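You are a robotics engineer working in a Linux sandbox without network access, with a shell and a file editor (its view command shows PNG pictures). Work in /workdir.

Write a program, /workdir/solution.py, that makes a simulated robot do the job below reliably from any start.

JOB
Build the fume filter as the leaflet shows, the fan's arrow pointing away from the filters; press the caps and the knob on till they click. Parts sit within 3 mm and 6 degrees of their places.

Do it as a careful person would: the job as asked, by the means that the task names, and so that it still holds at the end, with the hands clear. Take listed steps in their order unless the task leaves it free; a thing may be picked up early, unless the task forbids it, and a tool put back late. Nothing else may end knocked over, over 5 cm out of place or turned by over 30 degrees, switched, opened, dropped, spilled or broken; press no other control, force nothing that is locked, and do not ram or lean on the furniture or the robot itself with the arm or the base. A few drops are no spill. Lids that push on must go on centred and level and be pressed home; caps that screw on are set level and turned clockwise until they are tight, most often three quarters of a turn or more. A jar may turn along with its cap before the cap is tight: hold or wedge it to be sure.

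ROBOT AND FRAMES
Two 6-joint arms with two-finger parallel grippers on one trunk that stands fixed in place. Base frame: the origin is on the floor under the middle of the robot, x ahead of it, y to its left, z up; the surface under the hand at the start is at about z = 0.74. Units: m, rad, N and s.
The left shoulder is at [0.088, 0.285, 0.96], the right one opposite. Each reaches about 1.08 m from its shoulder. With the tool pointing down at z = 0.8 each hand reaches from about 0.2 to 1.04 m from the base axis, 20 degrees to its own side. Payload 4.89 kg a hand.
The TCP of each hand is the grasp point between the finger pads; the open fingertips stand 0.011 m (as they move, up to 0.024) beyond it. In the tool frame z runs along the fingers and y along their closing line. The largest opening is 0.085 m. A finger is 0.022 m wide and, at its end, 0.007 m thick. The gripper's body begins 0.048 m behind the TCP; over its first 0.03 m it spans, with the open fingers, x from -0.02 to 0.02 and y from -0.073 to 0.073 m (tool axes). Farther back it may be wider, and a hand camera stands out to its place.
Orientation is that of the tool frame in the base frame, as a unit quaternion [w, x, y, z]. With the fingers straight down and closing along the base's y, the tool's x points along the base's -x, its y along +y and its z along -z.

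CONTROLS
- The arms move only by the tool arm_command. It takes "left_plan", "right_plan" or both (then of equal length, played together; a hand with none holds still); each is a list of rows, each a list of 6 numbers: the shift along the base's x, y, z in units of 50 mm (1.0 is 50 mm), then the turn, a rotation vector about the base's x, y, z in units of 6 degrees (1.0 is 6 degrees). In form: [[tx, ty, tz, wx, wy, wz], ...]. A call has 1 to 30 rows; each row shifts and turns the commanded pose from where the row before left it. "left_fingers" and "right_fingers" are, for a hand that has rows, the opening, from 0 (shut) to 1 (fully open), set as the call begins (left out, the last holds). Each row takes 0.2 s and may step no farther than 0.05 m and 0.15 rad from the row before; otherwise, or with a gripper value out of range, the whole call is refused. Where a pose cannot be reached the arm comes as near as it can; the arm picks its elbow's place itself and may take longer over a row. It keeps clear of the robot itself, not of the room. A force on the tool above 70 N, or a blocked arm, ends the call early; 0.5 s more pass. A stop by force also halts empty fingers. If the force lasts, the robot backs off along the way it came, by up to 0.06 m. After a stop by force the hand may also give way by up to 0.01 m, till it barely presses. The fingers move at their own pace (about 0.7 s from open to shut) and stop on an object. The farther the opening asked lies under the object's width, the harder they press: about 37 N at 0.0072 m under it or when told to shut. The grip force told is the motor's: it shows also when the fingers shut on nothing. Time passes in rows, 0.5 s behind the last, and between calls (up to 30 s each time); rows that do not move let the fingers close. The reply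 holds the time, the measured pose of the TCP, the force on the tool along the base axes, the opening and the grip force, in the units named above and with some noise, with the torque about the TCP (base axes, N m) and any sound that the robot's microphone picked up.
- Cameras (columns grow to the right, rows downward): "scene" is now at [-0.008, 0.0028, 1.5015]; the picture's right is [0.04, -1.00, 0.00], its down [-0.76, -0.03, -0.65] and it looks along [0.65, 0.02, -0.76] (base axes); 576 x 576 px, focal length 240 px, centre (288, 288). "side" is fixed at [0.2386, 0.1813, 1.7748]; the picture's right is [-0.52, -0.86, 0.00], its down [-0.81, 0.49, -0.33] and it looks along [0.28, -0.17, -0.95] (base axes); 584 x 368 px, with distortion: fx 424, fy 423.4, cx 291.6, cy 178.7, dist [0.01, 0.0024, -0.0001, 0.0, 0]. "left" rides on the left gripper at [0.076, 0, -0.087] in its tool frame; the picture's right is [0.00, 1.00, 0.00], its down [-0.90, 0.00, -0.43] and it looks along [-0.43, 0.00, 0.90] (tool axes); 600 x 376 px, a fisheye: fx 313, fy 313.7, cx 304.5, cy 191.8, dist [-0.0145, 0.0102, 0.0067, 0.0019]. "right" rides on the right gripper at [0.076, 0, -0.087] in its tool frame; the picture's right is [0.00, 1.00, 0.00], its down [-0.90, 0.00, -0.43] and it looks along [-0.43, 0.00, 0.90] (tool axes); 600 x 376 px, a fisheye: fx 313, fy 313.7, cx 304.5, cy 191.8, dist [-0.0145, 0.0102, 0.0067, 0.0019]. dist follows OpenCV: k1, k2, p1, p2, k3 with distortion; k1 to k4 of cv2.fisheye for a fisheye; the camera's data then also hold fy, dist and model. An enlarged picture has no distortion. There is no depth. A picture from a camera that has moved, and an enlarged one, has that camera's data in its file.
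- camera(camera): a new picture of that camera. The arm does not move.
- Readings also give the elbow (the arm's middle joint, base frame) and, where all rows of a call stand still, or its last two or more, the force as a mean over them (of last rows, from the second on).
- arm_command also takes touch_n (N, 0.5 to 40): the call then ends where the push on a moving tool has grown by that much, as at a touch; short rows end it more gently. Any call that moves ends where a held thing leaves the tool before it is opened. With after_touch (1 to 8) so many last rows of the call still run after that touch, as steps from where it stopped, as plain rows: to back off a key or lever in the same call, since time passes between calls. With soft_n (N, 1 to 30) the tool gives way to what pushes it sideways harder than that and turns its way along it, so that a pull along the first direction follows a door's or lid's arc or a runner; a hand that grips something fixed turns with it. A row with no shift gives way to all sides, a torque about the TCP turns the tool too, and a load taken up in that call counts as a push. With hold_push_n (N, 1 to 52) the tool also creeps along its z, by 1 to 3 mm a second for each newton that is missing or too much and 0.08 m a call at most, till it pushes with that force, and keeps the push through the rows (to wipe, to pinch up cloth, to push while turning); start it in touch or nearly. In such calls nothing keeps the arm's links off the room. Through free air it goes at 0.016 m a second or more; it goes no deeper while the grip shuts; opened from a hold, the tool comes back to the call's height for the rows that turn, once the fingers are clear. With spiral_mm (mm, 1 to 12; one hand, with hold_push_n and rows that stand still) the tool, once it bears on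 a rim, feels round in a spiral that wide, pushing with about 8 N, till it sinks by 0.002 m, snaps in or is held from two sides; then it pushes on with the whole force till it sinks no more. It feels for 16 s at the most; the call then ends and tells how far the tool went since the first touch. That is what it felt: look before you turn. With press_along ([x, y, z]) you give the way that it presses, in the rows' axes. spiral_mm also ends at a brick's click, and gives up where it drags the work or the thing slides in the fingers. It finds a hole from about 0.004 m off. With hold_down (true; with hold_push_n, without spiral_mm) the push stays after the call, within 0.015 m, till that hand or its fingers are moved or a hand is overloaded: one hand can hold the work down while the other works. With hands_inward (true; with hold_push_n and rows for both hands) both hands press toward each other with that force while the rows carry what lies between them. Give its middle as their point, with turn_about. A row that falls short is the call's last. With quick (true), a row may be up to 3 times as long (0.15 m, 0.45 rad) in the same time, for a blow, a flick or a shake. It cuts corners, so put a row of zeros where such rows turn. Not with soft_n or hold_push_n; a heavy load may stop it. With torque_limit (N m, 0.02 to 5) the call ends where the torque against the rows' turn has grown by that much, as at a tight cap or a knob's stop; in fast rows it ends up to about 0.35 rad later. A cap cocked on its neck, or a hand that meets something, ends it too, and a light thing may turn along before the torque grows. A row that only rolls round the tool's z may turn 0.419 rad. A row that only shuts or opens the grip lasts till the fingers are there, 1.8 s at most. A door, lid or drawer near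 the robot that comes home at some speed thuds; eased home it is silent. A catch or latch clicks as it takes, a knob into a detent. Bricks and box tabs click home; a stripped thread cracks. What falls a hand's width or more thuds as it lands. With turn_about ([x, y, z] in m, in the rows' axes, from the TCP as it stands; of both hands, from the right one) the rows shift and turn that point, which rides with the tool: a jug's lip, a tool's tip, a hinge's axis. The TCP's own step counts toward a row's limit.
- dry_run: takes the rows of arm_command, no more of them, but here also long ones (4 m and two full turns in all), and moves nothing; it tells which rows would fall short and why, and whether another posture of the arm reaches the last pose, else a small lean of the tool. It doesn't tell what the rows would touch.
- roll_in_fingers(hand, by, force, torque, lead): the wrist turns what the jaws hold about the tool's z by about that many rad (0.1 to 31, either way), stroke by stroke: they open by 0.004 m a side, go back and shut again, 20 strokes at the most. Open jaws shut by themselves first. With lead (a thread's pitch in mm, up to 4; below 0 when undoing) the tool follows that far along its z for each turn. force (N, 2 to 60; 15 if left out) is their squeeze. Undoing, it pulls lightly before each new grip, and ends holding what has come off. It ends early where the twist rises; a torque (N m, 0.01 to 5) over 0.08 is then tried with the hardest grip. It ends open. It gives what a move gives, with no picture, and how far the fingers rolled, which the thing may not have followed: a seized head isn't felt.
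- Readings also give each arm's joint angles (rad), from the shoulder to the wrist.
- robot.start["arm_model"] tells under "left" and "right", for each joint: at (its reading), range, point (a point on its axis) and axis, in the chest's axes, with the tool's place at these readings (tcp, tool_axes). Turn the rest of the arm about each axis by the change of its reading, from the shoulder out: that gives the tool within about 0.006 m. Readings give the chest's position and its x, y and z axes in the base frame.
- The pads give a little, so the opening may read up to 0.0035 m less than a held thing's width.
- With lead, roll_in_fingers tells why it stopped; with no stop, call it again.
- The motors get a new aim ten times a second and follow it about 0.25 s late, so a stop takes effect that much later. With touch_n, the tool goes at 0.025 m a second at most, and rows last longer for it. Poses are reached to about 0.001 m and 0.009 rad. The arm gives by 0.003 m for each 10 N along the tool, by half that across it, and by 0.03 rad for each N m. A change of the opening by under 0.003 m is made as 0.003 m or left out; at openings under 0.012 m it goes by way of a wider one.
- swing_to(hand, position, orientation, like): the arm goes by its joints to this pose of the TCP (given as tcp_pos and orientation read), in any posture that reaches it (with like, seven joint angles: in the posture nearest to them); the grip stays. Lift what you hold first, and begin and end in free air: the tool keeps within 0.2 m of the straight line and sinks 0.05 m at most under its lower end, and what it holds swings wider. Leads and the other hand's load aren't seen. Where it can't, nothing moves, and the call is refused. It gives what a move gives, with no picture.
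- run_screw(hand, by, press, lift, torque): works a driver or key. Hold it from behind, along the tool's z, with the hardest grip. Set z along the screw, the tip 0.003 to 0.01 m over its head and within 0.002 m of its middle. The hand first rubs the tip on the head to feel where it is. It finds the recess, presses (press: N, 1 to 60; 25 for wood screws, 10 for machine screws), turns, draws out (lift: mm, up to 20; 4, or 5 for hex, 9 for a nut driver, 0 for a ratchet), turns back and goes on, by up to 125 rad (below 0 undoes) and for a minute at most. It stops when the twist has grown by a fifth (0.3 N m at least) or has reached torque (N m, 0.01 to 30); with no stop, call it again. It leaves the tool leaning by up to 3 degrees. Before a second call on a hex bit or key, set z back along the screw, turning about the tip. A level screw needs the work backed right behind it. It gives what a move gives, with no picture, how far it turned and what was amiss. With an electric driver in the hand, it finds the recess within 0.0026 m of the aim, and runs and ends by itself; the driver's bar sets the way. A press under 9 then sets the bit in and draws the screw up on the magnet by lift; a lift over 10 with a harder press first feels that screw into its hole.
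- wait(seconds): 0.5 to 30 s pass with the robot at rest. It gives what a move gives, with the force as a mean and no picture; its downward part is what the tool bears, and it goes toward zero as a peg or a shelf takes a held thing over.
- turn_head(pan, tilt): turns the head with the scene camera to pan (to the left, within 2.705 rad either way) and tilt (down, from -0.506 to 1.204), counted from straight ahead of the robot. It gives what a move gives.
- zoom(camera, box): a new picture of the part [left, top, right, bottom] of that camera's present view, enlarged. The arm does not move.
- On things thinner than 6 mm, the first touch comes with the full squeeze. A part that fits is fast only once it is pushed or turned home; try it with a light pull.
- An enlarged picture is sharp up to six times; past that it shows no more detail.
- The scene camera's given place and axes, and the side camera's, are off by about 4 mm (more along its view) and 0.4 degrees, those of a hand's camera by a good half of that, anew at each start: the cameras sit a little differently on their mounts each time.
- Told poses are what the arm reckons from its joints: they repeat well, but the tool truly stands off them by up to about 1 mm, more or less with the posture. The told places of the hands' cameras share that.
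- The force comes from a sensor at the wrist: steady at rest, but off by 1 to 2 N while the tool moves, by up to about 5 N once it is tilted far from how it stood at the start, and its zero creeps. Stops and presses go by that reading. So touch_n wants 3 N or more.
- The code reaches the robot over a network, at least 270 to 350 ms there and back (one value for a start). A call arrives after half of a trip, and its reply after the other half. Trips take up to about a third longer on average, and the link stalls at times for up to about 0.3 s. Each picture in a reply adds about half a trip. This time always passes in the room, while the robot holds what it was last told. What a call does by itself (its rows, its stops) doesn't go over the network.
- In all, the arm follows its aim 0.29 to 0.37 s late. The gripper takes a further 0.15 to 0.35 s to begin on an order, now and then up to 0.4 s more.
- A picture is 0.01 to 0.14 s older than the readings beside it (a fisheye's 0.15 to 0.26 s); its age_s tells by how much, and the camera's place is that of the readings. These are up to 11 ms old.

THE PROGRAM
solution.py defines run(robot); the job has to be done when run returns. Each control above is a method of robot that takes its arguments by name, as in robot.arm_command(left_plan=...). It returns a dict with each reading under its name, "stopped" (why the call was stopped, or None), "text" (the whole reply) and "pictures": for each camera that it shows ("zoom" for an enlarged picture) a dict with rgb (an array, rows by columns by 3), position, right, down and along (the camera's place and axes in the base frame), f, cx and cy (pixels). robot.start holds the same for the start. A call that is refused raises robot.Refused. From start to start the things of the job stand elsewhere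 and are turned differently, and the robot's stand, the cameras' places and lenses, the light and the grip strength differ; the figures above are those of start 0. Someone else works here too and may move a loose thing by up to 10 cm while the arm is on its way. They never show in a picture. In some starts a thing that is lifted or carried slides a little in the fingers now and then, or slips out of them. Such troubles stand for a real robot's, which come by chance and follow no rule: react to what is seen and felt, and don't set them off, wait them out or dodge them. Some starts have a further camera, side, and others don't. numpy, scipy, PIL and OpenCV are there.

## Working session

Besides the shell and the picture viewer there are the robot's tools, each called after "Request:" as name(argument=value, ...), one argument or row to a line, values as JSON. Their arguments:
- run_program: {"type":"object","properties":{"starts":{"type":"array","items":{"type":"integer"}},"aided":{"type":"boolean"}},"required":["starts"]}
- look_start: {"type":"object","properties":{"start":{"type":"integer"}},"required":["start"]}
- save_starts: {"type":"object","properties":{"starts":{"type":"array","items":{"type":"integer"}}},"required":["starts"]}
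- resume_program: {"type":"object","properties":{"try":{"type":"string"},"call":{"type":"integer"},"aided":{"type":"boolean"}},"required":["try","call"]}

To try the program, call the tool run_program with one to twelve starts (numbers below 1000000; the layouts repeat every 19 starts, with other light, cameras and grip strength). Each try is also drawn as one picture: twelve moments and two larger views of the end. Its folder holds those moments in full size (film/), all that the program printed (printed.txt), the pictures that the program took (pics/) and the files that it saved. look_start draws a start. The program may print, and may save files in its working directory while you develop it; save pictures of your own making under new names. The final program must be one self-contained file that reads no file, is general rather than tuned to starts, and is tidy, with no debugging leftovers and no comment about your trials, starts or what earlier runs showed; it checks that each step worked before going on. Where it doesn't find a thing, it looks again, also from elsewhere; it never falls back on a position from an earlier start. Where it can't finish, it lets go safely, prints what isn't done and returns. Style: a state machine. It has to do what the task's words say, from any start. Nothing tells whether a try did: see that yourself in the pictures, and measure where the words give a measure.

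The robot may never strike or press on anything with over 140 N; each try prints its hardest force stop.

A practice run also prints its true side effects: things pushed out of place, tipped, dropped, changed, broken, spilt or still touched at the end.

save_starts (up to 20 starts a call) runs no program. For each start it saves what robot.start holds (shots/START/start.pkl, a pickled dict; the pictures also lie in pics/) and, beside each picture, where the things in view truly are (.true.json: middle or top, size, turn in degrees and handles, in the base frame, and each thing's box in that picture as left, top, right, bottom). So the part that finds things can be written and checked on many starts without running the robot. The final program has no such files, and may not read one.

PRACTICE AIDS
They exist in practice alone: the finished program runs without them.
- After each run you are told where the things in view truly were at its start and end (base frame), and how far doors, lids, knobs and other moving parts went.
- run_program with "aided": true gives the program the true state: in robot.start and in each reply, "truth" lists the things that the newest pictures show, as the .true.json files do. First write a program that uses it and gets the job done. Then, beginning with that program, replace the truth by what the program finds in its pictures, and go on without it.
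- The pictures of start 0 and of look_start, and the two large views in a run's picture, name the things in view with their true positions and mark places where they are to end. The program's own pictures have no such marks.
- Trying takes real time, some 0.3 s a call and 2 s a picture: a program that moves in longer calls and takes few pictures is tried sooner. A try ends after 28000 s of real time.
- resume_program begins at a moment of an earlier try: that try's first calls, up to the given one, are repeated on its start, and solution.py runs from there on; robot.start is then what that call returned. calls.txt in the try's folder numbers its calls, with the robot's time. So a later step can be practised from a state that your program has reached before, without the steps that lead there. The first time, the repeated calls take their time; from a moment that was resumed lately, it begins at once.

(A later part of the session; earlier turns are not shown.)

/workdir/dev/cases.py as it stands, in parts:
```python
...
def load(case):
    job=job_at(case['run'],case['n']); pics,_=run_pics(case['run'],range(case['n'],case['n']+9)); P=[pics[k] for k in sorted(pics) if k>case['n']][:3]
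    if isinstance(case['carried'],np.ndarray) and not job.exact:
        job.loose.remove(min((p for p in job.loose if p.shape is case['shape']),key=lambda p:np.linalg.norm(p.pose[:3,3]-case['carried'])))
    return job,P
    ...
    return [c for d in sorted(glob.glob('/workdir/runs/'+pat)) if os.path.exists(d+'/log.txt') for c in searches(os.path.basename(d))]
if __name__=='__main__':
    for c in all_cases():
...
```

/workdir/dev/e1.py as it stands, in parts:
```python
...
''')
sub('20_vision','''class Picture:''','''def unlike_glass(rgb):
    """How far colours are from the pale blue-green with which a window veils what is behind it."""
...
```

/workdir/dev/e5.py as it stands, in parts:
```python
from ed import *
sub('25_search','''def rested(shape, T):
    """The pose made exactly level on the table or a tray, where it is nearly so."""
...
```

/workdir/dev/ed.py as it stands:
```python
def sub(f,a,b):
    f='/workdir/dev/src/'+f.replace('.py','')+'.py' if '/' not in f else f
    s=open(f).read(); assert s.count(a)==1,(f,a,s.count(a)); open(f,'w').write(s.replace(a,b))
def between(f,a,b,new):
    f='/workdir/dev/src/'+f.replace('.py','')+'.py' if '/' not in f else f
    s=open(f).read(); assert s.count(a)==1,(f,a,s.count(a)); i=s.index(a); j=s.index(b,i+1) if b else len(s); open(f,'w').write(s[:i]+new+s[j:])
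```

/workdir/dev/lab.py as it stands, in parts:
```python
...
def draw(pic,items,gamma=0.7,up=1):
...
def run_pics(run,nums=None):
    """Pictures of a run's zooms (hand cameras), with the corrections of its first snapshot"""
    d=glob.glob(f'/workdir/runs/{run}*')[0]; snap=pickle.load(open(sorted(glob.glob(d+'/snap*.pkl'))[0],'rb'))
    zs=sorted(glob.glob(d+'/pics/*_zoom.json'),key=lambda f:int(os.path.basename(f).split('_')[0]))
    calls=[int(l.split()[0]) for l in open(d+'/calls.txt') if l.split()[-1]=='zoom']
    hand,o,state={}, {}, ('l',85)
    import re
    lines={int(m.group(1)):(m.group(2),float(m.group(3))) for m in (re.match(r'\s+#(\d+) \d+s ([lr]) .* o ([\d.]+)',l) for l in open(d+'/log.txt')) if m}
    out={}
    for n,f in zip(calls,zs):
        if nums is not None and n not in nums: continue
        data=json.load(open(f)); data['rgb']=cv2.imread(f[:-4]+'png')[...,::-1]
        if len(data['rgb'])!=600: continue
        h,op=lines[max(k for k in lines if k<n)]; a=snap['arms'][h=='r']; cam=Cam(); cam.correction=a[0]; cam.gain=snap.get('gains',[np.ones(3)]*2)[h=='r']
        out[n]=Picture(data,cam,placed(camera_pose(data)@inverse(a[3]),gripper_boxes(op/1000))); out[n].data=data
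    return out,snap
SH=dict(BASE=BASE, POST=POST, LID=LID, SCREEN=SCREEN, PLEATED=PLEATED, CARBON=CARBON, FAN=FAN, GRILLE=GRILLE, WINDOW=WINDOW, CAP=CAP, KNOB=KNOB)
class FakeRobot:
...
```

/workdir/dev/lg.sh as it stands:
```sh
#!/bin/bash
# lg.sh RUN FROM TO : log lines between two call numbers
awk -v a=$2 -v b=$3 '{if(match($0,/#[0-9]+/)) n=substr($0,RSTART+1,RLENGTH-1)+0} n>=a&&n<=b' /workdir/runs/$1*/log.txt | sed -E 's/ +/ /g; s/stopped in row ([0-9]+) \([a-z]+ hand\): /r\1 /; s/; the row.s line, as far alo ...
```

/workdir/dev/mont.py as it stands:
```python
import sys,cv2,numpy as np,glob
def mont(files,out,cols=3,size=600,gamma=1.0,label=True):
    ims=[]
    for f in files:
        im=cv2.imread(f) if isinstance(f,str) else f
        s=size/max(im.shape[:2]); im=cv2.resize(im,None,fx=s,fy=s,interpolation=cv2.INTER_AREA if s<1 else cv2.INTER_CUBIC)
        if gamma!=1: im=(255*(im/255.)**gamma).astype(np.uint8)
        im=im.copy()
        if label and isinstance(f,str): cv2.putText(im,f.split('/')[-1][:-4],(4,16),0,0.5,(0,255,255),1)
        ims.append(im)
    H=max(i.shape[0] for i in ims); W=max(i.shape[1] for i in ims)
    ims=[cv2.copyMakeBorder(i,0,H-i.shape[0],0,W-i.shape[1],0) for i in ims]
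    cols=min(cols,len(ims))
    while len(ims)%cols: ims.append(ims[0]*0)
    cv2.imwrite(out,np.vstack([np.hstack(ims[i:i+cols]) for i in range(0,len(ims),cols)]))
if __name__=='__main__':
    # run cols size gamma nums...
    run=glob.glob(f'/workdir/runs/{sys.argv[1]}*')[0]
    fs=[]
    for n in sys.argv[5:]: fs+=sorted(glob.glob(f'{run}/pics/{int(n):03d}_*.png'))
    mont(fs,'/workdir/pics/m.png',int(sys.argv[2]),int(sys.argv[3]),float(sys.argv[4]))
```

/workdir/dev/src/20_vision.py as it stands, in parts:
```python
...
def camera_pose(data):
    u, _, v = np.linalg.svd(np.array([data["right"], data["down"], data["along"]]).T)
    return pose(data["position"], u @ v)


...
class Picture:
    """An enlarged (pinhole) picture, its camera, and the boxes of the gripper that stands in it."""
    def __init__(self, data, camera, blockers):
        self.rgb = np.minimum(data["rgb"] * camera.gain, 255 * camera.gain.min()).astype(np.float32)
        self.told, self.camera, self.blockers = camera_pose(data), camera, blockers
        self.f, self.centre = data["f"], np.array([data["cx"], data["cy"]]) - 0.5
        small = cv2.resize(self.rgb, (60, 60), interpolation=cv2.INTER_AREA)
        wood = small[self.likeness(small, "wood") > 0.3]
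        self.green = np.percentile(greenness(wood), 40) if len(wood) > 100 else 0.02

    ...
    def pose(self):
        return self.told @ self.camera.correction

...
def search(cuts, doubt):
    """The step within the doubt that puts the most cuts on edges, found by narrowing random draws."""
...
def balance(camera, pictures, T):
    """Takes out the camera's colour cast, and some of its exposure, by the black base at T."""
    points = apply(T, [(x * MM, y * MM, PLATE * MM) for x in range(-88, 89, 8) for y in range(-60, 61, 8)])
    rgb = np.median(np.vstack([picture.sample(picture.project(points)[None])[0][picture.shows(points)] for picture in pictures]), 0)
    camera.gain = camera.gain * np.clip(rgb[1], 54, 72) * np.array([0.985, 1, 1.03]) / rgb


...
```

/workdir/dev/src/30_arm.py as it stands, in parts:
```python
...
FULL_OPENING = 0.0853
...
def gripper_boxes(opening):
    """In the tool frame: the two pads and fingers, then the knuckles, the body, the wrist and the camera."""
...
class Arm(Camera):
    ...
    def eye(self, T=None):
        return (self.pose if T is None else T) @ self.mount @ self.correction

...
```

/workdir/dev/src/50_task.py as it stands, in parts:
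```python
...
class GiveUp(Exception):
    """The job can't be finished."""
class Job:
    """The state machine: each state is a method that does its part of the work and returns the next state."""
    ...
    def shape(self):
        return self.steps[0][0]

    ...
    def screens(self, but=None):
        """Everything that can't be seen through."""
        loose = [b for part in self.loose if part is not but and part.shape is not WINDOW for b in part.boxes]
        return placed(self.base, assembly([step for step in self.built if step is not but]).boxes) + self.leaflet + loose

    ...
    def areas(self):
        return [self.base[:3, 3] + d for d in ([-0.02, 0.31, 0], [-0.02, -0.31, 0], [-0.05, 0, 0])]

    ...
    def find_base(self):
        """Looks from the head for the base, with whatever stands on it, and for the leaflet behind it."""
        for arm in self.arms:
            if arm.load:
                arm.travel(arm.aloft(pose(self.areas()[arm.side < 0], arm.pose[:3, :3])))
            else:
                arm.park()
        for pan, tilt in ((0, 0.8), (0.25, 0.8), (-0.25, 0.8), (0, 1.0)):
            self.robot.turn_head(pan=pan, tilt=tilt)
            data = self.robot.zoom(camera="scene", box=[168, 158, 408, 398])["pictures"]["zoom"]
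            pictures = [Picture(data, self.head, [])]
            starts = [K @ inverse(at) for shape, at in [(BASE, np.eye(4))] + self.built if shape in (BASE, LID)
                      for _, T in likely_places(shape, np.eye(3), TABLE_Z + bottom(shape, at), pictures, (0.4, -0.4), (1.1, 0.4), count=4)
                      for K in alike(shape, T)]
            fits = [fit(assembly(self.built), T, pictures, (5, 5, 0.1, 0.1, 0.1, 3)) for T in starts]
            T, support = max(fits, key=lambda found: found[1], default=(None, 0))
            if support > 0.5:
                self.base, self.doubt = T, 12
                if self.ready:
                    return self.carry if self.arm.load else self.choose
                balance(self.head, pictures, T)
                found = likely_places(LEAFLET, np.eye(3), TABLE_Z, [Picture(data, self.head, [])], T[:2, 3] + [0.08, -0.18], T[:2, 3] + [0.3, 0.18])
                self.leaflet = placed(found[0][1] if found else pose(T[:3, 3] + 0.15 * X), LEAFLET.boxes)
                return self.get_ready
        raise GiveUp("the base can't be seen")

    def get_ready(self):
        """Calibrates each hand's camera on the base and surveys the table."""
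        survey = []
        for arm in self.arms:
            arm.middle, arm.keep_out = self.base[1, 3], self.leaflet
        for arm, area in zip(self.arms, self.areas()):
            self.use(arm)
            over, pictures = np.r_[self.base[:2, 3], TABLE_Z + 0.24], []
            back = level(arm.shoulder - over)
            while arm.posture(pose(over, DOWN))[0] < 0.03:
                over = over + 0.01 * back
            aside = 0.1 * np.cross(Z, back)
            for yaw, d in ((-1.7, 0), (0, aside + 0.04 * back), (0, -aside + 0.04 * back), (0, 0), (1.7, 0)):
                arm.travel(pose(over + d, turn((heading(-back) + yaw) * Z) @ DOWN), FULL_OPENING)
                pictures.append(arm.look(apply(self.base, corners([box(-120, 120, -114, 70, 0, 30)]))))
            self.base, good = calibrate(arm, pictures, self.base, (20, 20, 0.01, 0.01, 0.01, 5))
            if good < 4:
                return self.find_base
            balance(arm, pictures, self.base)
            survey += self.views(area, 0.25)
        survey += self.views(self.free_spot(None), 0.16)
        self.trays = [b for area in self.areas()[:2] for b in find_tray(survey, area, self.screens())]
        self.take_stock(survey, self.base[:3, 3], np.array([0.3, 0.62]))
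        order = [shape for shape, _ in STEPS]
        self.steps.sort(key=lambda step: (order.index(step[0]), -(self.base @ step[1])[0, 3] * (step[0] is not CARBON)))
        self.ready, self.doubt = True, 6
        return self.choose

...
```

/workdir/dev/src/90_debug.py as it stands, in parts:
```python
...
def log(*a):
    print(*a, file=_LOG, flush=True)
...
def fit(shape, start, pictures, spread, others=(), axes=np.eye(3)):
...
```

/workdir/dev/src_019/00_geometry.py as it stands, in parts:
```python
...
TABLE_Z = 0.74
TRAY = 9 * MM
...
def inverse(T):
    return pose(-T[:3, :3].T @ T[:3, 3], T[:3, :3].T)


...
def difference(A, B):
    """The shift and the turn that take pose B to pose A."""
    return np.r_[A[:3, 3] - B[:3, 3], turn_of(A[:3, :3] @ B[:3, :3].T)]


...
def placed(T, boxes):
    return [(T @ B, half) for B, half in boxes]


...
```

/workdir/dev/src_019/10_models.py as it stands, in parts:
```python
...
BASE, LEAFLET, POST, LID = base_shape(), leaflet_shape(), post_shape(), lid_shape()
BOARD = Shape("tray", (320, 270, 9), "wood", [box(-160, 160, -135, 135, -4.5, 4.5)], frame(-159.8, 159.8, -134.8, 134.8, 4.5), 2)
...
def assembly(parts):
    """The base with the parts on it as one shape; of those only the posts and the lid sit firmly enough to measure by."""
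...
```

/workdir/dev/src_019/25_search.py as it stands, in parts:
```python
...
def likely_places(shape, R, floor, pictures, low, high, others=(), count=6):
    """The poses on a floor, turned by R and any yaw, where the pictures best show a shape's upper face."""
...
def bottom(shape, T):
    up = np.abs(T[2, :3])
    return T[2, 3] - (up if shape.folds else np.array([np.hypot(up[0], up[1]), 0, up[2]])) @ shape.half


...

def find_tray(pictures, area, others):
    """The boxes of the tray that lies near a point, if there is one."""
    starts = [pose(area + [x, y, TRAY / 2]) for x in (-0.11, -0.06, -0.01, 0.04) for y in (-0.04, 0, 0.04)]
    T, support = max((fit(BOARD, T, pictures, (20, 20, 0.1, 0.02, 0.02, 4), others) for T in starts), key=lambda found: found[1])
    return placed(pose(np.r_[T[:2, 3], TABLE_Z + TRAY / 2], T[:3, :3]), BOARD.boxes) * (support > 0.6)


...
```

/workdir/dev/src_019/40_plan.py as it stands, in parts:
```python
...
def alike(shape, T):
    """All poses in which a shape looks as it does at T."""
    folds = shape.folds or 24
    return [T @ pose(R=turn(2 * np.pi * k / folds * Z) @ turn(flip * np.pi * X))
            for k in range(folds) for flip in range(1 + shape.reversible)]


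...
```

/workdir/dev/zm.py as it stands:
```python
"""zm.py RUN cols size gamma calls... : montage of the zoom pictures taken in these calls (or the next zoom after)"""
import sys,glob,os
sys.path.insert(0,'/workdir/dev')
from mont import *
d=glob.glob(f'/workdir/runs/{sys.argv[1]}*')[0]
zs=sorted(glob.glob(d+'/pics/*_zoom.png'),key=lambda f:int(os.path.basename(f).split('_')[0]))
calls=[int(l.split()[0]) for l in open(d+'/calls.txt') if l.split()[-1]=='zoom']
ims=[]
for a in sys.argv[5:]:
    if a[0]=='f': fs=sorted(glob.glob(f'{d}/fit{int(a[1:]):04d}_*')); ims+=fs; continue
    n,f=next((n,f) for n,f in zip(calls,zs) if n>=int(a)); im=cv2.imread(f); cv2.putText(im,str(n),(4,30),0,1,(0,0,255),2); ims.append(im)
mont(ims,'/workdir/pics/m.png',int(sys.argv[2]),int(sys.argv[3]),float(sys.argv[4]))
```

```bash
cd /workdir && cat > /tmp/e.py <<'EOF'
from ed import *
between('50_task','''        for pan, tilt in ((0, 0.8), (0.25, 0.8)''','''    def get_ready(self):''','''        found = False
        for pan, tilt in ((0, 0.8), (0.25, 0.8), (-0.25, 0.8), (0, 1.0)):
            self.robot.turn_head(pan=pan, tilt=tilt)
            data = self.robot.zoom(camera="scene", box=[168, 158, 408, 398])["pictures"]["zoom"]
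            pictures = [Picture(data, self.head, [])]
            starts = [K @ inverse(at) for shape, at in [(BASE, np.eye(4))] + self.built if shape in (BASE, LID)
                      for _, T in likely_places(shape, np.eye(3), TABLE_Z + bottom(shape, at), pictures, (0.4, -0.4), (1.1, 0.4), count=4)
                      for K in alike(shape, T)]
            fits = [fit(assembly(self.built), T, pictures, (5, 5, 0.1, 0.1, 0.1, 3)) for T in starts]
            T, support = max(fits, key=lambda fitted: fitted[1], default=(None, 0))
            if support > 0.5:
                self.base, self.doubt, found = T, 12, True
                if not self.ready:
                    balance(self.head, pictures, T)
                    self.leaflet = find_leaflet(Picture(data, self.head, []), T[:2, 3])
                if self.ready or self.leaflet:
                    break
        if not found:
            raise GiveUp("the base can't be seen")
        return self.carry if self.arm.load else self.choose if self.ready else self.get_ready

''')
sub('25_search','''def find_tray(pictures, area, others):''','''def find_leaflet(picture, middle):
    """The boxes of the leaflet that stands behind a point, if there is one."""
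    found = likely_places(LEAFLET, np.eye(3), TABLE_Z, [picture], middle + [0.08, -0.18], middle + [0.3, 0.18], count=1)
    return [b for _, T in found for b in placed(T, LEAFLET.boxes)]


def find_tray(pictures, area, others):''')
EOF
cat dev/ed.py; dev/py /tmp/e.py; grep -n "def get_ready" -B3 -A2 dev/src/50_task.py
cat > dev/t8.py <<'EOF'
"""t8.py RUN 'r,g,b[,blur,noise]' ...: replays find_base + get_ready on a run's pictures with a colour cast"""
from lab import *
import time
def replay(run,gain,blur=0,noise=0):
    d=glob.glob(f'/workdir/runs/{run}*')[0]; snap=pickle.load(open(sorted(glob.glob(d+'/snap*.pkl'))[0],'rb'))
    zs=iter(sorted(glob.glob(d+'/pics/*_zoom.json'),key=lambda f:int(os.path.basename(f).split('_')[0]))); rng=np.random.default_rng(0)
    def nxt():
        f=next(zs); data=json.load(open(f)); rgb=cv2.imread(f[:-4]+'png')[...,::-1].astype(np.float32)*gain
        if blur: rgb=cv2.GaussianBlur(rgb,(0,0),blur)
        data['rgb']=np.clip(rgb+rng.normal(size=rgb.shape)*noise,0,255).astype(np.uint8); return data
    job=Job(FakeRobot()); job.robot.turn_head=lambda **k:None; job.robot.zoom=lambda **k:dict(pictures=dict(zoom=nxt()))
    for arm,a in zip(job.arms,snap['arms']):
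        arm.mount,arm.shoulder=a[3],a[4]; arm.travel=lambda *a,**k:True; arm.park=lambda:None
        def look(*a,arm=arm):
            data=nxt(); return Picture(data,arm,placed(camera_pose(data)@inverse(arm.mount),gripper_boxes(FULL_OPENING)))
        arm.look=look
    try: job.find_base()
    except Exception as e: print(run,gain,'NO BASE',e); return
    s=f"head {np.linalg.norm(difference(job.base,snap['base'])[:2])*1000:.0f}mm leaf {np.linalg.norm(job.leaflet[0][0][:3,3]-snap['leaflet'][0][0][:3,3])*1000 if job.leaflet else -1:.0f}"
    st=job.get_ready()
    s+=f" {st.__name__} base {np.linalg.norm(difference(job.base,snap['base'])[:3])*1000:.2f} gains {job.head.gain} {job.arms[0].gain} trays {len(job.trays)}"
    old=[(SH[n],T,m) for n,T,m,_ in snap['loose']]; dm=[]
    for p in job.loose:
        o=[x for x in old if x[0] is p.shape and np.linalg.norm(x[1][:3,3]-p.pose[:3,3])<.005]
        if o: old.remove(o[0]) if False else old.pop([id(x) for x in old].index(id(o[0]))); dm.append(p.merit-o[0][2])
        else: s+=f' +{p.shape.name} {p.merit:.2f}'
    print(run[2:].replace('start',''),gain,blur or '',noise or '',s,*[f'-{x[0].name} {x[2]:.2f}' for x in old],f'dm {np.mean(dm):.2f} {np.min(dm):.2f}',flush=True)
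if __name__=='__main__':
  for run in sys.argv[1].split(','):
    for g in sys.argv[2:]:
        v=eval(g); replay(run,np.array(v[:3],np.float32),*v[3:])
EOF
(dev/py dev/t8.py 019_start163,019_start167,019_start152,019_start157 1,1,1 > /tmp/a.txt 2>&1 & dev/py dev/t8.py 019_start154 1.2,1,1 .82,1,1 1,1,1.2 1,1,.8  > /tmp/b.txt 2>&1; wait); cat /tmp/a.txt /tmp/b.txt
```

```text
def sub(f,a,b):
    f='/workdir/dev/src/'+f.replace('.py','')+'.py' if '/' not in f else f
    s=open(f).read(); assert s.count(a)==1,(f,a,s.count(a)); open(f,'w').write(s.replace(a,b))
def between(f,a,b,new):
    f='/workdir/dev/src/'+f.replace('.py','')+'.py' if '/' not in f else f
    s=open(f).read(); assert s.count(a)==1,(f,a,s.count(a)); i=s.index(a); j=s.index(b,i+1) if b else len(s); open(f,'w').write(s[:i]+new+s[j:])
261-            raise GiveUp("the base can't be seen")
262-        return self.carry if self.arm.load else self.choose if self.ready else self.get_ready
263-
264:    def get_ready(self):
265-        """Calibrates each hand's camera on the base and surveys the table."""
266-        survey = []
9_163 [1. 1. 1.]   head 6mm leaf 10 choose base 0.00 gains [1.05 1.   0.96] [0.85 1.02 1.05] trays 1 +pleated filter 0.71 +knob 0.75 dm 0.03 -0.00
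9_167 [1. 1. 1.]   head 5mm leaf 15 choose base 0.00 gains [1.21 1.17 1.15] [1.21 1.13 1.11] trays 2 +cap 0.48 dm 0.00 -0.03
9_152 [1. 1. 1.]   head 6mm leaf 8 choose base 0.00 gains [1.26 1.27 1.31] [1.03 1.01 1.01] trays 2 dm 0.00 -0.01
9_157 [1. 1. 1.]   head 8mm leaf 0 choose base 0.00 gains [1.16 1.17 1.17] [0.96 1.   1.04] trays 2 dm 0.01 -0.01
9_154 [1.2 1.  1. ]   head 5mm leaf 6 choose base 0.00 gains [1.   1.18 1.21] [0.85 1.   1.  ] trays 2 +side window 0.54 -side window 0.75 dm -0.02 -0.12
9_154 [0.82 1.   1.  ]   head 5mm leaf 6 choose base 0.01 gains [1.47 1.18 1.21] [1.24 1.   1.  ] trays 2 dm -0.00 -0.01
9_154 [1.  1.  1.2]   head 5mm leaf 6 choose base 0.00 gains [1.19 1.18 1.01] [1.01 1.   0.84] trays 2 +side window 0.52 -side window 0.75 dm -0.02 -0.13
9_154 [1.  1.  0.8]   head 5mm leaf 4 choose base 0.00 gains [1.19 1.18 1.53] [1.01 1.   1.27] trays 2 dm -0.00 -0.01
```

```bash
cd /workdir && cat > /tmp/e.py <<'EOF'
from ed import *
sub('20_vision','''        self.rgb = np.minimum(data["rgb"] * camera.gain, 255 * camera.gain.min()).astype(np.float32)
''','''        rgb = (data["rgb"] * camera.gain).astype(np.float32)
        self.rgb = np.where(data["rgb"] > 253, rgb.max(-1, keepdims=True), rgb)
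''')
EOF
dev/py /tmp/e.py; cat > /tmp/t.py <<'EOF'
from lab import *
for d in sorted(glob.glob('/workdir/runs/01[789]*')):
    snap=pickle.load(open(sorted(glob.glob(d+'/snap*.pkl'))[0],'rb')); print(d[-3:],len(snap['trays']),len(snap['loose']),end=' | ')
EOF
dev/py /tmp/t.py; (dev/py dev/t8.py 019_start160 .6,.6,.6 1.3,1.3,1.3 1,1,1,1.5 1,1,1,0,8 1,1.15,1 > /tmp/a.txt 2>&1 & dev/py dev/t8.py 019_start154 1.2,1,1  1,1,1.2 .6,.6,.6 1,1,1,1.5 1,1,1,0,8 > /tmp/b.txt 2>&1; wait); echo; cat /tmp/a.txt /tmp/b.txt
```

```text
114 2 19 | 115 2 17 | 116 2 19 | 117 2 18 | 119 2 18 | 120 2 18 | 121 2 18 | 124 2 19 | 125 2 19 | 130 2 19 | 131 2 19 | 132 2 18 | 133 2 19 | 136 2 18 | 137 2 19 | 138 2 18 | 139 2 18 | 140 2 17 | 142 2 18 | 143 2 18 | 147 2 19 | 149 2 19 | 150 2 19 | 151 2 19 | 152 2 19 | 153 1 17 | 154 2 19 | 156 2 19 | 157 2 18 | 160 1 19 | 161 2 19 | 163 1 16 | 164 1 18 | 165 2 18 | 167 2 18 | 169 1 18 | 
9_160 [0.6 0.6 0.6]   head 6mm leaf 0 choose base 0.01 gains [1.96 1.95 1.99] [1.54 1.58 1.64] trays 1 dm -0.00 -0.05
9_160 [1.3 1.3 1.3]   head 6mm leaf 0 choose base 0.00 gains [1.01 1.   1.02] [0.94 0.96 1.  ] trays 1 dm 0.00 -0.03
9_160 [1. 1. 1.] 1.5  head 7mm leaf 3 choose base 0.10 gains [1.18 1.18 1.21] [0.98 1.   1.04] trays 0 -cap 0.52 dm -0.12 -0.22
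9_160 [1. 1. 1.]  8 head 6mm leaf 10 choose base 0.00 gains [1.16 1.16 1.22] [0.98 1.   1.04] trays 1 -cap 0.52 dm -0.01 -0.04
9_160 [1.   1.15 1.  ]   head 6mm leaf 0 choose base 0.00 gains [1.16 1.01 1.18] [1.11 1.   1.18] trays 1 dm 0.01 -0.03
9_154 [1.2 1.  1. ]   head 5mm leaf 6 choose base 0.00 gains [1.   1.18 1.21] [0.85 1.   1.  ] trays 2 +side window 0.46 -side window 0.75 dm -0.01 -0.12
9_154 [1.  1.  1.2]   head 5mm leaf 6 choose base 0.00 gains [1.19 1.18 1.01] [1.01 1.   0.84] trays 2 dm 0.00 -0.01
9_154 [0.6 0.6 0.6]   head 5mm leaf 6 choose base 0.00 gains [2.01 2.   2.04] [1.54 1.51 1.53] trays 2 dm -0.00 -0.04
9_154 [1. 1. 1.] 1.5  head 5mm leaf 0 choose base 0.10 gains [1.19 1.19 1.21] [1.02 1.   1.01] trays 0 dm -0.13 -0.24
9_154 [1. 1. 1.]  8 head 5mm leaf 13 choose base 0.00 gains [1.18 1.19 1.2 ] [1.02 1.   1.01] trays 2 dm -0.02 -0.07
```

```bash
cd /workdir && cat > /tmp/t.py <<'EOF'
from lab import *
ims=[]
for run in sys.argv[1:]:
    pics,snap=run_pics(run,range(1,50)); P=[pics[k] for k in sorted(pics)]; j=Job(FakeRobot()); j.base,j.leaflet=snap['base'],snap['leaflet']
    S=P[5:8]+P[13:19]; s=run
    for i,area in enumerate(j.areas()[:2]):
        starts = [pose(area + [x, y, TRAY / 2]) for x in (-0.11, -0.06, -0.01, 0.04) for y in (-0.04, 0, 0.04)]
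        f=sorted((fit(BOARD, T, S, (20, 20, 0.1, 0.02, 0.02, 4), j.screens()) for T in starts), key=lambda f: -f[1])
        s+=f" | {[round(q,2) for _,q in f[:6]]} {((f[0][0][:2,3]-area[:2])*1000).round()}"
        if f[0][1]<.6: ims.append(draw(P[6 if i==0 else 14],[(BOARD,f[0][0])]))
    print(s,flush=True)
if ims: cv2.imwrite('pics/m.png',cv2.resize(np.hstack(ims[:3]),None,fx=.75,fy=.75,interpolation=cv2.INTER_AREA))
EOF
(dev/py /tmp/t.py 019_start152 019_start154 019_start156 018_start150 018_start133 > /tmp/a.txt & dev/py /tmp/t.py 019_start153 019_start160 019_start163 019_start164 019_start169 > /tmp/b.txt; wait); cat /tmp/a.txt /tmp/b.txt
```

```text
019_start152 | [0.67, 0.67, 0.67, 0.67, 0.67, 0.67] [-49.  -3.] | [0.82, 0.82, 0.82, 0.82, 0.82, 0.82] [-47.  14.]
019_start154 | [0.75, 0.75, 0.75, 0.75, 0.49, 0.49] [-43. -22.] | [0.78, 0.78, 0.78, 0.78, 0.78, 0.52] [-27.   9.]
019_start156 | [0.67, 0.67, 0.67, 0.67, 0.67, 0.67] [-93. -11.] | [0.74, 0.74, 0.74, 0.74, 0.74, 0.74] [-89.   5.]
018_start150 | [0.74, 0.74, 0.74, 0.74, 0.49, 0.49] [-14. -52.] | [0.69, 0.69, 0.69, 0.69, 0.69, 0.69] [ 4. -8.]
018_start133 | [0.74, 0.74, 0.74, 0.74, 0.74, 0.74] [-46.  -2.] | [0.78, 0.78, 0.78, 0.78, 0.78, 0.78] [-47.  13.]
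019_start153 | [0.61, 0.61, 0.61, 0.42, 0.42, 0.42] [-14. -19.] | [0.58, 0.58, 0.58, 0.58, 0.45, 0.44] [-11.  -6.]
019_start160 | [0.56, 0.56, 0.56, 0.56, 0.4, 0.4] [-28.  14.] | [0.63, 0.63, 0.63, 0.45, 0.45, 0.45] [-19.  21.]
019_start163 | [0.57, 0.57, 0.57, 0.57, 0.57, 0.57] [ 17. -11.] | [0.72, 0.72, 0.72, 0.72, 0.37, 0.37] [36. 10.]
019_start164 | [0.59, 0.59, 0.59, 0.59, 0.47, 0.47] [-23. -32.] | [0.66, 0.66, 0.66, 0.48, 0.48, 0.45] [-24.   8.]
019_start169 | [0.69, 0.69, 0.69, 0.69, 0.47, 0.47] [-12. -51.] | [0.6, 0.6, 0.6, 0.6, 0.6, 0.36] [ 3. -8.]
```

View /workdir/pics/m.png

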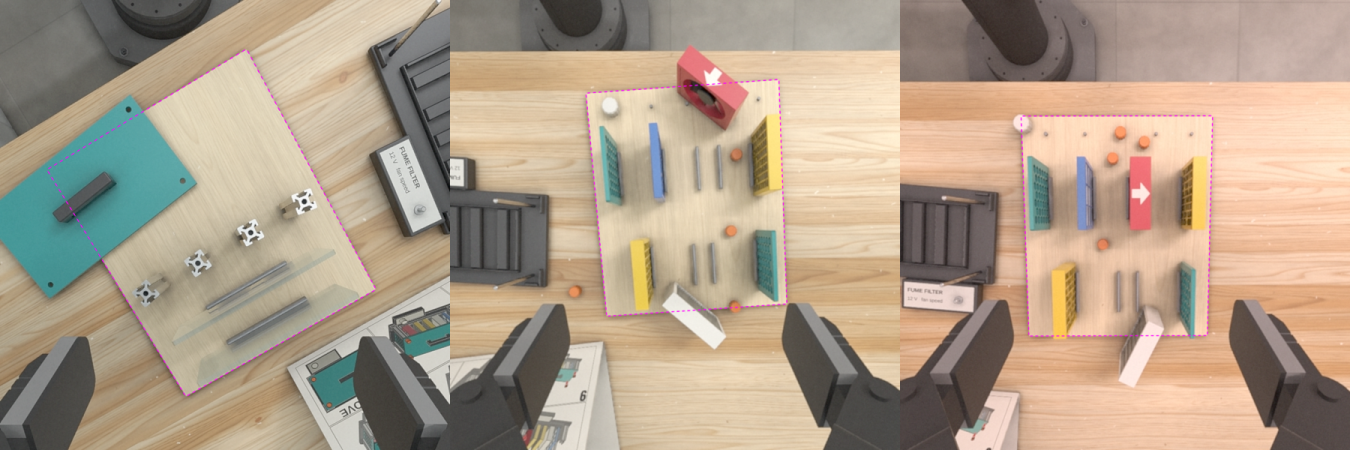

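```bash
cd /workdir && cat > /tmp/e.py <<'EOF'
from ed import *
sub('25_search','BOARD.boxes) * (support > 0.6)','BOARD.boxes) * (support > 0.42)')
EOF
dev/py /tmp/e.py; dev/lg.sh 019_start152 441 456 200; dev/lg.sh 019_start153 421 437 200 | grep -v 'fingers=1.0';  dev/lg.sh 019_start157 470 485 200; python3 dev/zm.py 019_start157 4 300 0.7 f0480 f0481 f0367 f0368 2>&1 | tail -1; ls runs/019_start157/fit036* runs/019_start157/fit04[78]*
```

```text
 #441 1113s l 15r fingers=1.0 [ 577.3 327.8 905.2] F [-0.2 0.1 0.4] o 85.1 
 fit#442 cap s=4 q=0.79 [ 0.37 -0.49 -0.02 -0.24 0.38 -0.45]
 merit=0.93
 fit#442 cap s=4 q=0.77 [-0.09 -0.53 -0.22 -0.23 0.28 -0.31]
 merit=0.18
approach [14 cap] #442 1113s cpu 130 left cost 0.3 final True tilt 0 of cap way [0.101, -0.401] at [577. 328. 756. -0. 0. -0.]
 #443 1118s l 7r fingers=0.32 [ 577.6 327.8 869.9] F [ 0.4 -0.4 0.5] o 27.0 
 settled 0 [ 0.12 0.23 -0.1 ] [-0.34 0.23 0.11]
 #444 1124s l 25r touch_n=5 [ 577.8 327.7 776.2] F [ 0.5 -0.4 1.2] o 27.0 
grip [14 cap] #444 1124s cpu 130 
 #445 1127s l 5r fingers=0.0 [ 577.8 327.7 776.2] F [ 0.4 -0.2 1.4] o 0.0 
 #446 1128s l 1r [ 577.8 327.7 776.2] F [ 0.6 0.1 0.9] o 0.0 
 #447 1131s l 5r fingers=0.32 [ 577.8 327.7 776.2] F [ 0.7 -0.3 1.1] o 27.0 
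 #448 1132s l 1r [ 577.8 327.7 776.2] F [ 0.4 -0.4 0.8] o 27.0 
 #449 1134s l 3r [ 577.2 328.8 816.5] F [ 0.3 -0.1 -0.2] o 27.0 
search [14 cap] #449 1134s cpu 130 
 #450 1138s l 14r fingers=1.0 [ 506.6 250.4 1044.1] F [ 0.9 0.2 -0.3] o 85.1 
 #452 1142s l 14r fingers=1.0 [ 620.3 328.8 1024. ] F [ 0.2 -0.2 -0.9] o 85.1 
 #454 1146s l 14r fingers=1.0 [ 507.4 404.6 1044.2] F [ 0.2 -0.6 0.7] o 85.1 
 stock [ 577. 328. 756.] new: cap 0.66 [575, 257, 756, 0, 0, 0] gone: [] moved: []
choose [14 cap] #455 1146s cpu 133 
inspect [14 cap] #455 1146s cpu 136 
 #456 1157s l 12r fingers=1.0 [ 589.1 229.9 904.7] F [ 0.7 -0.2 0. ] o 85.1 
 fit#422 cap s=4 q=0.77 [ 0.05 -0.1 -0.08 -0.11 0.39 0.23]
 merit=0.91
 fit#422 cap s=4 q=0.76 [-0.39 -0.23 -0.21 0.06 0.28 0.33]
 merit=0.18
approach [14 cap] #422 1014s cpu 120 left cost 0.0 final True tilt 0 of cap way [0.112, -0.317] at [ 729. 460. 756. -0. -0. -165.]
 #423 1018s l 7r fingers=0.32 [ 729.3 460.3 870.7] F [-0.6 0.4 0.8] o 27.2 
 #424 1020s l 7r [ 728.5 460.2 869.6] F [-0.5 0.2 1.2] o 27.2 
 settled 1 [-0.06 0.23 -0.4 ] [-0.03 0.23 -0.16]
 #425 1026s l 25r touch_n=5 [ 728.5 460.5 775.8] F [-0.5 0.8 1.1] o 27.2 
grip [14 cap] #425 1026s cpu 120 
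 #426 1029s l 5r fingers=0.0 [ 728.5 460.5 775.8] F [-0.3 0.8 1.4] o 0.0 
 #427 1030s l 1r [ 728.5 460.5 775.8] F [-0.4 0.7 1.3] o 0.0 
 #428 1032s l 5r fingers=0.32 [ 728.5 460.5 775.8] F [-0.4 0.9 1.3] o 26.7 
 #429 1034s l 1r [ 728.5 460.5 775.8] F [-0.2 0.7 1.4] o 26.7 
 #430 1035s l 3r [ 728.4 460.4 816.3] F [-0.5 0. 0.9] o 26.7 
search [14 cap] #430 1035s cpu 120 
 stock [ 729. 460. 756.] new: cap 0.71 [700, 404, 756, 0, 0, 0] | cap 0.64 [675, 320, 756, 0, 0, 0] | cap 0.61 [640, 385, 756, 0, 0, 0] gone: [] moved: []
choose [14 cap] #436 1047s cpu 124 
inspect [14 cap] #436 1047s cpu 128 
 #470 1100s l 7r [ 849.2 39.9 887.6] F [-0.6 -1.3 -0.2] o 15.9 
 #471 1102s l 7r [ 849.1 39.6 887.1] F [-0.2 -0.9 -0.1] o 15.9 
 #472 1104s l 7r [ 849. 40. 887.2] F [-0.5 -0.7 -0.6] o 15.9 
 settled 5 [-0.02 0.01 -0.15] [ 0.02 -0.07 -0.23]
insert [15 cap] #472 1104s cpu 122 height 20.1
 #473 1108s l 17r touch_n=6 [ 848.9 39.9 873.1] F [-1.4 -0.7 0.5] o 15.9 r14 TOUCH 
 #474 1111s l 10r _push_n=35 s_along=[ 0 0 -1] [ 848.1 40.1 864.2] F [-10.3 2.2 36.4] o 15.9 
release [15 cap] #474 1111s cpu 122 height -2.9
 #475 1114s l 5r fingers=0.23 [ 848.4 40.1 864.4] F [-0.5 -1.2 -0.4] o 19.1 
 #476 1115s l 1r [ 848.4 40.1 864.4] F [-0.7 -1.2 -0.6] o 19.1 
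 #477 1117s l 5r [ 849. 40. 873.8] F [-0.2 -1. -1. ] o 19.1 
check [15 cap] #477 1117s cpu 122 
 #478 1119s l 7r [ 849.5 39.9 917.8] F [-0.5 -1.2 -0.6] o 19.1 
 #479 1122s l 5r fingers=1.0 [ 849.2 39.8 918.1] F [-0.4 -1.4 -0.9] o 85.3 
 #480 1123s l 1r [ 849.1 39.8 918.1] F [-0.5 -1.7 -0.9] o 85.3 
 fit#481 assembly s=2 q=0.69 [-1.99 0.49 -0.37 -0.02 -0. -0.16]
 fit#481 cap s=0.6 q=0.72 [ 0.14 0.12 -0.05 -0. 0.09 -0.01]
 fit#481 cap s=1 q=0.73 [ 0.32 0.05 -5.51 -0.04 0.41 -0.19]
press [15 cap] #481 1123s cpu 122 
 #482 1127s l 7r fingers=0.0 [ 847.6 39.8 890. ] F [-0.7 -1.2 -0.3] o 0.0 
 #483 1129s l 8r touch_n=8 [ 848.3 39.6 878.2] F [-0.9 -1. 2.5] o 0.0 
 #484 1132s l 10r _push_n=45 s_along=[ 0 0 -1] [ 848.2 39.5 877.7] F [-9.2 2.2 44.5] o 0.0 heard: snap
 #485 1134s l 5r [ 847.4 39.3 880.7] F [-0.4 -1.1 -0.1] o 0.0 
check [15 cap] #485 1134s cpu 122 
choose [16 cap] #485 1134s cpu 122 
inspect [16 cap] #485 1134s cpu 123 
runs/019_start157/fit0367_assembly2.jpg
runs/019_start157/fit0368_assembly2.jpg
runs/019_start157/fit0368_window0.6.jpg
runs/019_start157/fit0481_assembly2.jpg
runs/019_start157/fit0481_cap0.6.jpg
runs/019_start157/fit0487_cap4.jpg
```

```bash
cd /workdir && ls runs/019_start152 | grep -v "^fit\|^snap"; cat runs/019_start152/printed.txt | head; python3 dev/zm.py 019_start157 2 500 0.7 f0368 367 368 2>&1 | tail -1; dev/lg.sh 019_start157 362 376 200 | grep -v '^ #'; dev/lg.sh 019_start169 150 156 200| grep -v '^ #'
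```

```text
calls.txt
film
film.png
log.txt
pics
printed.txt
solution.py
The fume filter is built.
end t=1425 calls=564 pics=139 cpu=149
check [11 side window] #363 857s cpu 109 
 fit#367 assembly s=2 q=0.78 [ 0.05 -0.3 0.24 0.01 0. -0.06]
 fit#368 assembly s=2 q=0.63 [-0.32 -1.23 -0.4 0.02 -0.03 0.11]
 fit#368 side window s=0.6 q=0.65 [ 0.12 -0.8 0.02 -0.25 -0.08 -0.05]
 fit#368 side window s=1 q=0.66 [ 0.13 -0.81 -4.95 -0.28 -0.11 -0.05]
 fit#368 side window s=1 q=0.62 [ -0.74 -0.8 -10.97 -0.32 -0.15 -0.08]
 fit#368 side window s=1 q=0.35 [ 0.27 0.2 3.74 -0.04 -1.01 -0.12]
 fit#368 side window s=1 q=0.36 [-0.98 0.1 -5.73 -0.4 1.15 -0.14]
search [11 side window] #368 864s cpu 110 
choose [12 side window] #375 882s cpu 110 
inspect [12 side window] #375 882s cpu 111 
 fit#152 assembly s=2 q=0.71 [ 1.07 2.34 0.08 -0.01 0. 0.01]
 fit#152 post s=0.6 q=0.82 [-0.54 -1.62 -0.33 0.77 -0.04 -0.14]
 fit#152 post s=1 q=0.85 [-0.33 -1.07 -6.42 0.88 -0.09 -0.18]
 fit#152 post s=1 q=0.45 [ 0.02 -0.13 7.67 -0.33 0.19 0.03]
 fit#152 post s=1 q=0.45 [-0.08 -0.35 -1.66 -0.18 0.08 0. ]
 fit#152 post s=1 q=0.41 [-0.19 -0.8 -3.04 0.63 0.01 0.17]
choose [4 dust screen] #152 384s cpu 77 
inspect [4 dust screen] #153 390s cpu 78 
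 fit#155 dust screen s=4 q=0.59 [ 0.08 -3.19 -0.18 -3.86 0.21 0.25]
 merit=0.59
approach [4 dust screen] #155 395s cpu 79 left cost 0.2 final True tilt 4 of dust screen way [0.011, -0.187] at [660. 282. 789. -3. 3. 90.]
 settled 0 [ 0.34 0.42 -0.51] [-0.04 0.24 -0.31]
```

```bash
cd /workdir && cat > /tmp/t.py <<'EOF'
import glob,re,collections,numpy as np
S=collections.defaultdict(list); P=collections.defaultdict(list)
for d in sorted(glob.glob('/workdir/runs/01[789]*')):
    st=None
    for l in open(d+'/log.txt'):
        m=re.match(r'(\w+) \[(\d+) ?(.*?)\]',l)
        if m: st,name,first,firstp=m.group(1),m.group(3),True,True; continue
        m=re.search(r'assembly s=\S+ q=([\d.]+)',l)
        if m and first and st in('check','carry','align'): S[st,name].append((float(m.group(1)),d[-3:])); first=False
        m=re.search(r' s=0.6 q=([\d.]+)',l)
        if m and firstp and st=='check': P[name].append((float(m.group(1)),d[-3:])); firstp=False
for k,v in sorted(S.items()): v.sort(); print(k,len(v),'med',v[len(v)//2][0],v[:4])
for k,v in P.items(): v.sort(); print(k,len(v),'med',v[len(v)//2][0],v[:7])
EOF
python3 /tmp/t.py | tr -d "'"
```

```text
(align, cap) 109 med 0.72 [(0.55, 137), (0.55, 157), (0.57, 147), (0.57, 164)]
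(align, carbon cassette) 64 med 0.76 [(0.68, 152), (0.7, 120), (0.71, 133), (0.71, 137)]
(align, dust screen) 35 med 0.79 [(0.7, 139), (0.72, 147), (0.72, 150), (0.74, 163)]
(align, end grille) 68 med 0.84 [(0.65, 114), (0.67, 152), (0.67, 169), (0.68, 137)]
(align, fan) 30 med 0.8 [(0.62, 125), (0.66, 147), (0.73, 139), (0.73, 150)]
(align, knob) 27 med 0.73 [(0.67, 132), (0.68, 167), (0.69, 151), (0.69, 154)]
(align, lid) 28 med 0.65 [(0.55, 139), (0.59, 165), (0.6, 140), (0.61, 132)]
(align, pleated filter) 34 med 0.78 [(0.57, 169), (0.69, 114), (0.7, 133), (0.7, 150)]
(align, post) 144 med 0.83 [(0.71, 138), (0.72, 157), (0.73, 115), (0.73, 130)]
(align, side window) 86 med 0.75 [(0.58, 133), (0.58, 169), (0.59, 133), (0.59, 133)]
(carry, cap) 110 med 0.71 [(0.53, 137), (0.54, 169), (0.55, 147), (0.56, 132)]
(carry, carbon cassette) 64 med 0.8 [(0.74, 139), (0.76, 125), (0.76, 147), (0.77, 115)]
(carry, dust screen) 35 med 0.8 [(0.69, 139), (0.73, 120), (0.76, 137), (0.77, 133)]
(carry, end grille) 68 med 0.83 [(0.66, 165), (0.67, 114), (0.67, 152), (0.68, 142)]
(carry, fan) 30 med 0.85 [(0.76, 125), (0.77, 140), (0.77, 147), (0.78, 139)]
(carry, knob) 27 med 0.63 [(0.5, 132), (0.55, 152), (0.58, 138), (0.58, 157)]
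(carry, lid) 28 med 0.65 [(0.54, 139), (0.58, 165), (0.6, 140), (0.61, 156)]
(carry, pleated filter) 35 med 0.78 [(0.66, 169), (0.68, 116), (0.7, 114), (0.7, 152)]
(carry, post) 144 med 0.82 [(0.71, 119), (0.72, 115), (0.72, 130), (0.72, 138)]
(carry, side window) 86 med 0.72 [(0.6, 133), (0.6, 133), (0.6, 169), (0.61, 133)]
(check, cap) 4 med 0.78 [(0.69, 157), (0.73, 139), (0.78, 124), (0.99, 132)]
(check, carbon cassette) 64 med 0.74 [(0.62, 116), (0.63, 152), (0.66, 117), (0.67, 152)]
(check, dust screen) 35 med 0.74 [(0.56, 139), (0.57, 120), (0.63, 116), (0.64, 147)]
(check, end grille) 58 med 0.81 [(0.64, 137), (0.64, 139), (0.67, 116), (0.67, 147)]
(check, fan) 30 med 0.79 [(0.67, 125), (0.68, 147), (0.73, 152), (0.75, 139)]
(check, lid) 28 med 0.72 [(0.66, 139), (0.66, 169), (0.68, 149), (0.68, 156)]
(check, pleated filter) 34 med 0.75 [(0.57, 139), (0.6, 120), (0.62, 147), (0.62, 150)]
(check, post) 144 med 0.81 [(0.7, 147), (0.71, 163), (0.71, 169), (0.72, 125)]
(check, side window) 57 med 0.77 [(0.61, 147), (0.65, 125), (0.69, 114), (0.69, 152)]
post 144 med 0.79 [(0.22, 115), (0.62, 150), (0.72, 160), (0.73, 124), (0.73, 131), (0.73, 139), (0.73, 143)]
dust screen 35 med 0.96 [(0.92, 130), (0.93, 169), (0.94, 149), (0.94, 156), (0.95, 117), (0.95, 119), (0.95, 136)]
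pleated filter 34 med 0.97 [(0.9, 120), (0.9, 139), (0.95, 169), (0.96, 114), (0.96, 117), (0.96, 130), (0.96, 136)]
carbon cassette 64 med 0.96 [(0.94, 114), (0.94, 124), (0.94, 154), (0.95, 114), (0.95, 117), (0.95, 132), (0.95, 133)]
fan 30 med 0.95 [(0.93, 119), (0.93, 136), (0.93, 156), (0.93, 169), (0.94, 115), (0.94, 132), (0.94, 138)]
end grille 58 med 0.99 [(0.96, 147), (0.98, 132), (0.98, 133), (0.98, 151), (0.98, 157), (0.98, 157), (0.99, 114)]
side window 57 med 0.8 [(0.65, 157), (0.69, 133), (0.71, 119), (0.71, 156), (0.71, 165), (0.72, 138), (0.72, 160)]
lid 28 med 0.95 [(0.92, 136), (0.93, 147), (0.93, 150), (0.94, 114), (0.94, 116), (0.94, 124), (0.94, 137)]
cap 4 med 0.71 [(0.41, 139), (0.68, 132), (0.71, 124), (0.72, 157)]
```

```bash
cd /workdir && cat > /tmp/t.py <<'EOF'
from lab import *
def blur(rgb):
    g=((rgb/255)**1).mean(2).astype(np.float32); m=[]
    for s in (.7,2.):
        b=cv2.GaussianBlur(g,(0,0),s); m.append(np.hypot(cv2.Sobel(b,-1,1,0),cv2.Sobel(b,-1,0,1)))
    k=m[1]>np.percentile(m[1],99.5); r=np.median(cv2.dilate(m[0],np.ones((3,3)))[k]/cv2.dilate(m[1],np.ones((3,3)))[k])
    n=np.median(np.abs(g-cv2.blur(g,(3,3))))*255*1.5
    return np.sqrt(max((4-r*r*.49)/(r*r-1),0)),n
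out=[]
for d in sorted(glob.glob('/workdir/runs/01[6789]*')):
    try: pics,snap=run_pics(os.path.basename(d),range(1,36))
    except Exception: continue
    ks=sorted(pics)
    for grp in (ks[:5],ks[8:13]): out.append((*np.median([blur(pics[k].rgb) for k in grp],0).round(2),d[-3:]))
out.sort(); print([o[0] for o in out]); print(sorted(o[1] for o in out)); print(out[-4:])
print(blur(cv2.GaussianBlur(pics[ks[0]].rgb,(0,0),1.5)),blur(pics[ks[0]].rgb))
EOF
dev/py /tmp/t.py | sed 's/np.float[0-9]*(//g; s/),/,/g'
```

```text
[0.44, 0.5, 0.5, 0.52, 0.52, 0.53, 0.54, 0.56, 0.57, 0.58, 0.58, 0.59, 0.59, 0.6, 0.61, 0.61, 0.61, 0.61, 0.61, 0.63, 0.63, 0.64, 0.64, 0.64, 0.66, 0.66, 0.66, 0.66, 0.67, 0.67, 0.68, 0.68, 0.69, 0.71, 0.71, 0.71, 0.72, 0.72, 0.72, 0.73, 0.74, 0.74, 0.74, 0.75, 0.75, 0.76, 0.76, 0.76, 0.77, 0.77, 0.77, 0.77, 0.78, 0.79, 0.79, 0.79, 0.79, 0.8, 0.8, 0.82, 0.82, 0.82, 0.84, 0.84, 0.86, 0.87, 0.88, 0.88, 0.88, 0.88, 0.9, 0.9, 0.9, 0.92, 0.92, 0.93, 0.93, 0.93, 0.97, 0.98, 0.99, 1.0, 1.03, 1.04, 1.05, 1.1, 1.1, 1.11)]
[0.89, 1.0, 1.0, 1.0, 1.06, 1.11, 1.11, 1.11, 1.22, 1.22, 1.22, 1.22, 1.22, 1.22, 1.22, 1.22, 1.22, 1.28, 1.28, 1.28, 1.28, 1.28, 1.33, 1.33, 1.33, 1.33, 1.39, 1.39, 1.39, 1.39, 1.39, 1.39, 1.44, 1.44, 1.44, 1.44, 1.44, 1.44, 1.5, 1.5, 1.5, 1.5, 1.5, 1.5, 1.56, 1.56, 1.56, 1.56, 1.56, 1.56, 1.61, 1.67, 1.72, 1.72, 1.72, 1.72, 1.72, 1.72, 1.72, 1.72, 1.78, 1.78, 1.78, 1.78, 1.78, 1.78, 1.83, 1.83, 1.94, 1.94, 1.94, 1.94, 2.0, 2.0, 2.0, 2.06, 2.11, 2.17, 2.17, 2.22, 2.22, 2.22, 2.22, 2.28, 2.39, 2.39, 2.44, 2.72)]
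[(1.05, 1.67, '139', (1.1, 0.89, '169', (1.1, 2.17, '139', (1.11, 1.5, '143')]
(1.6235342, 0.3394054)) (0.64143693, 1.4444393))
```

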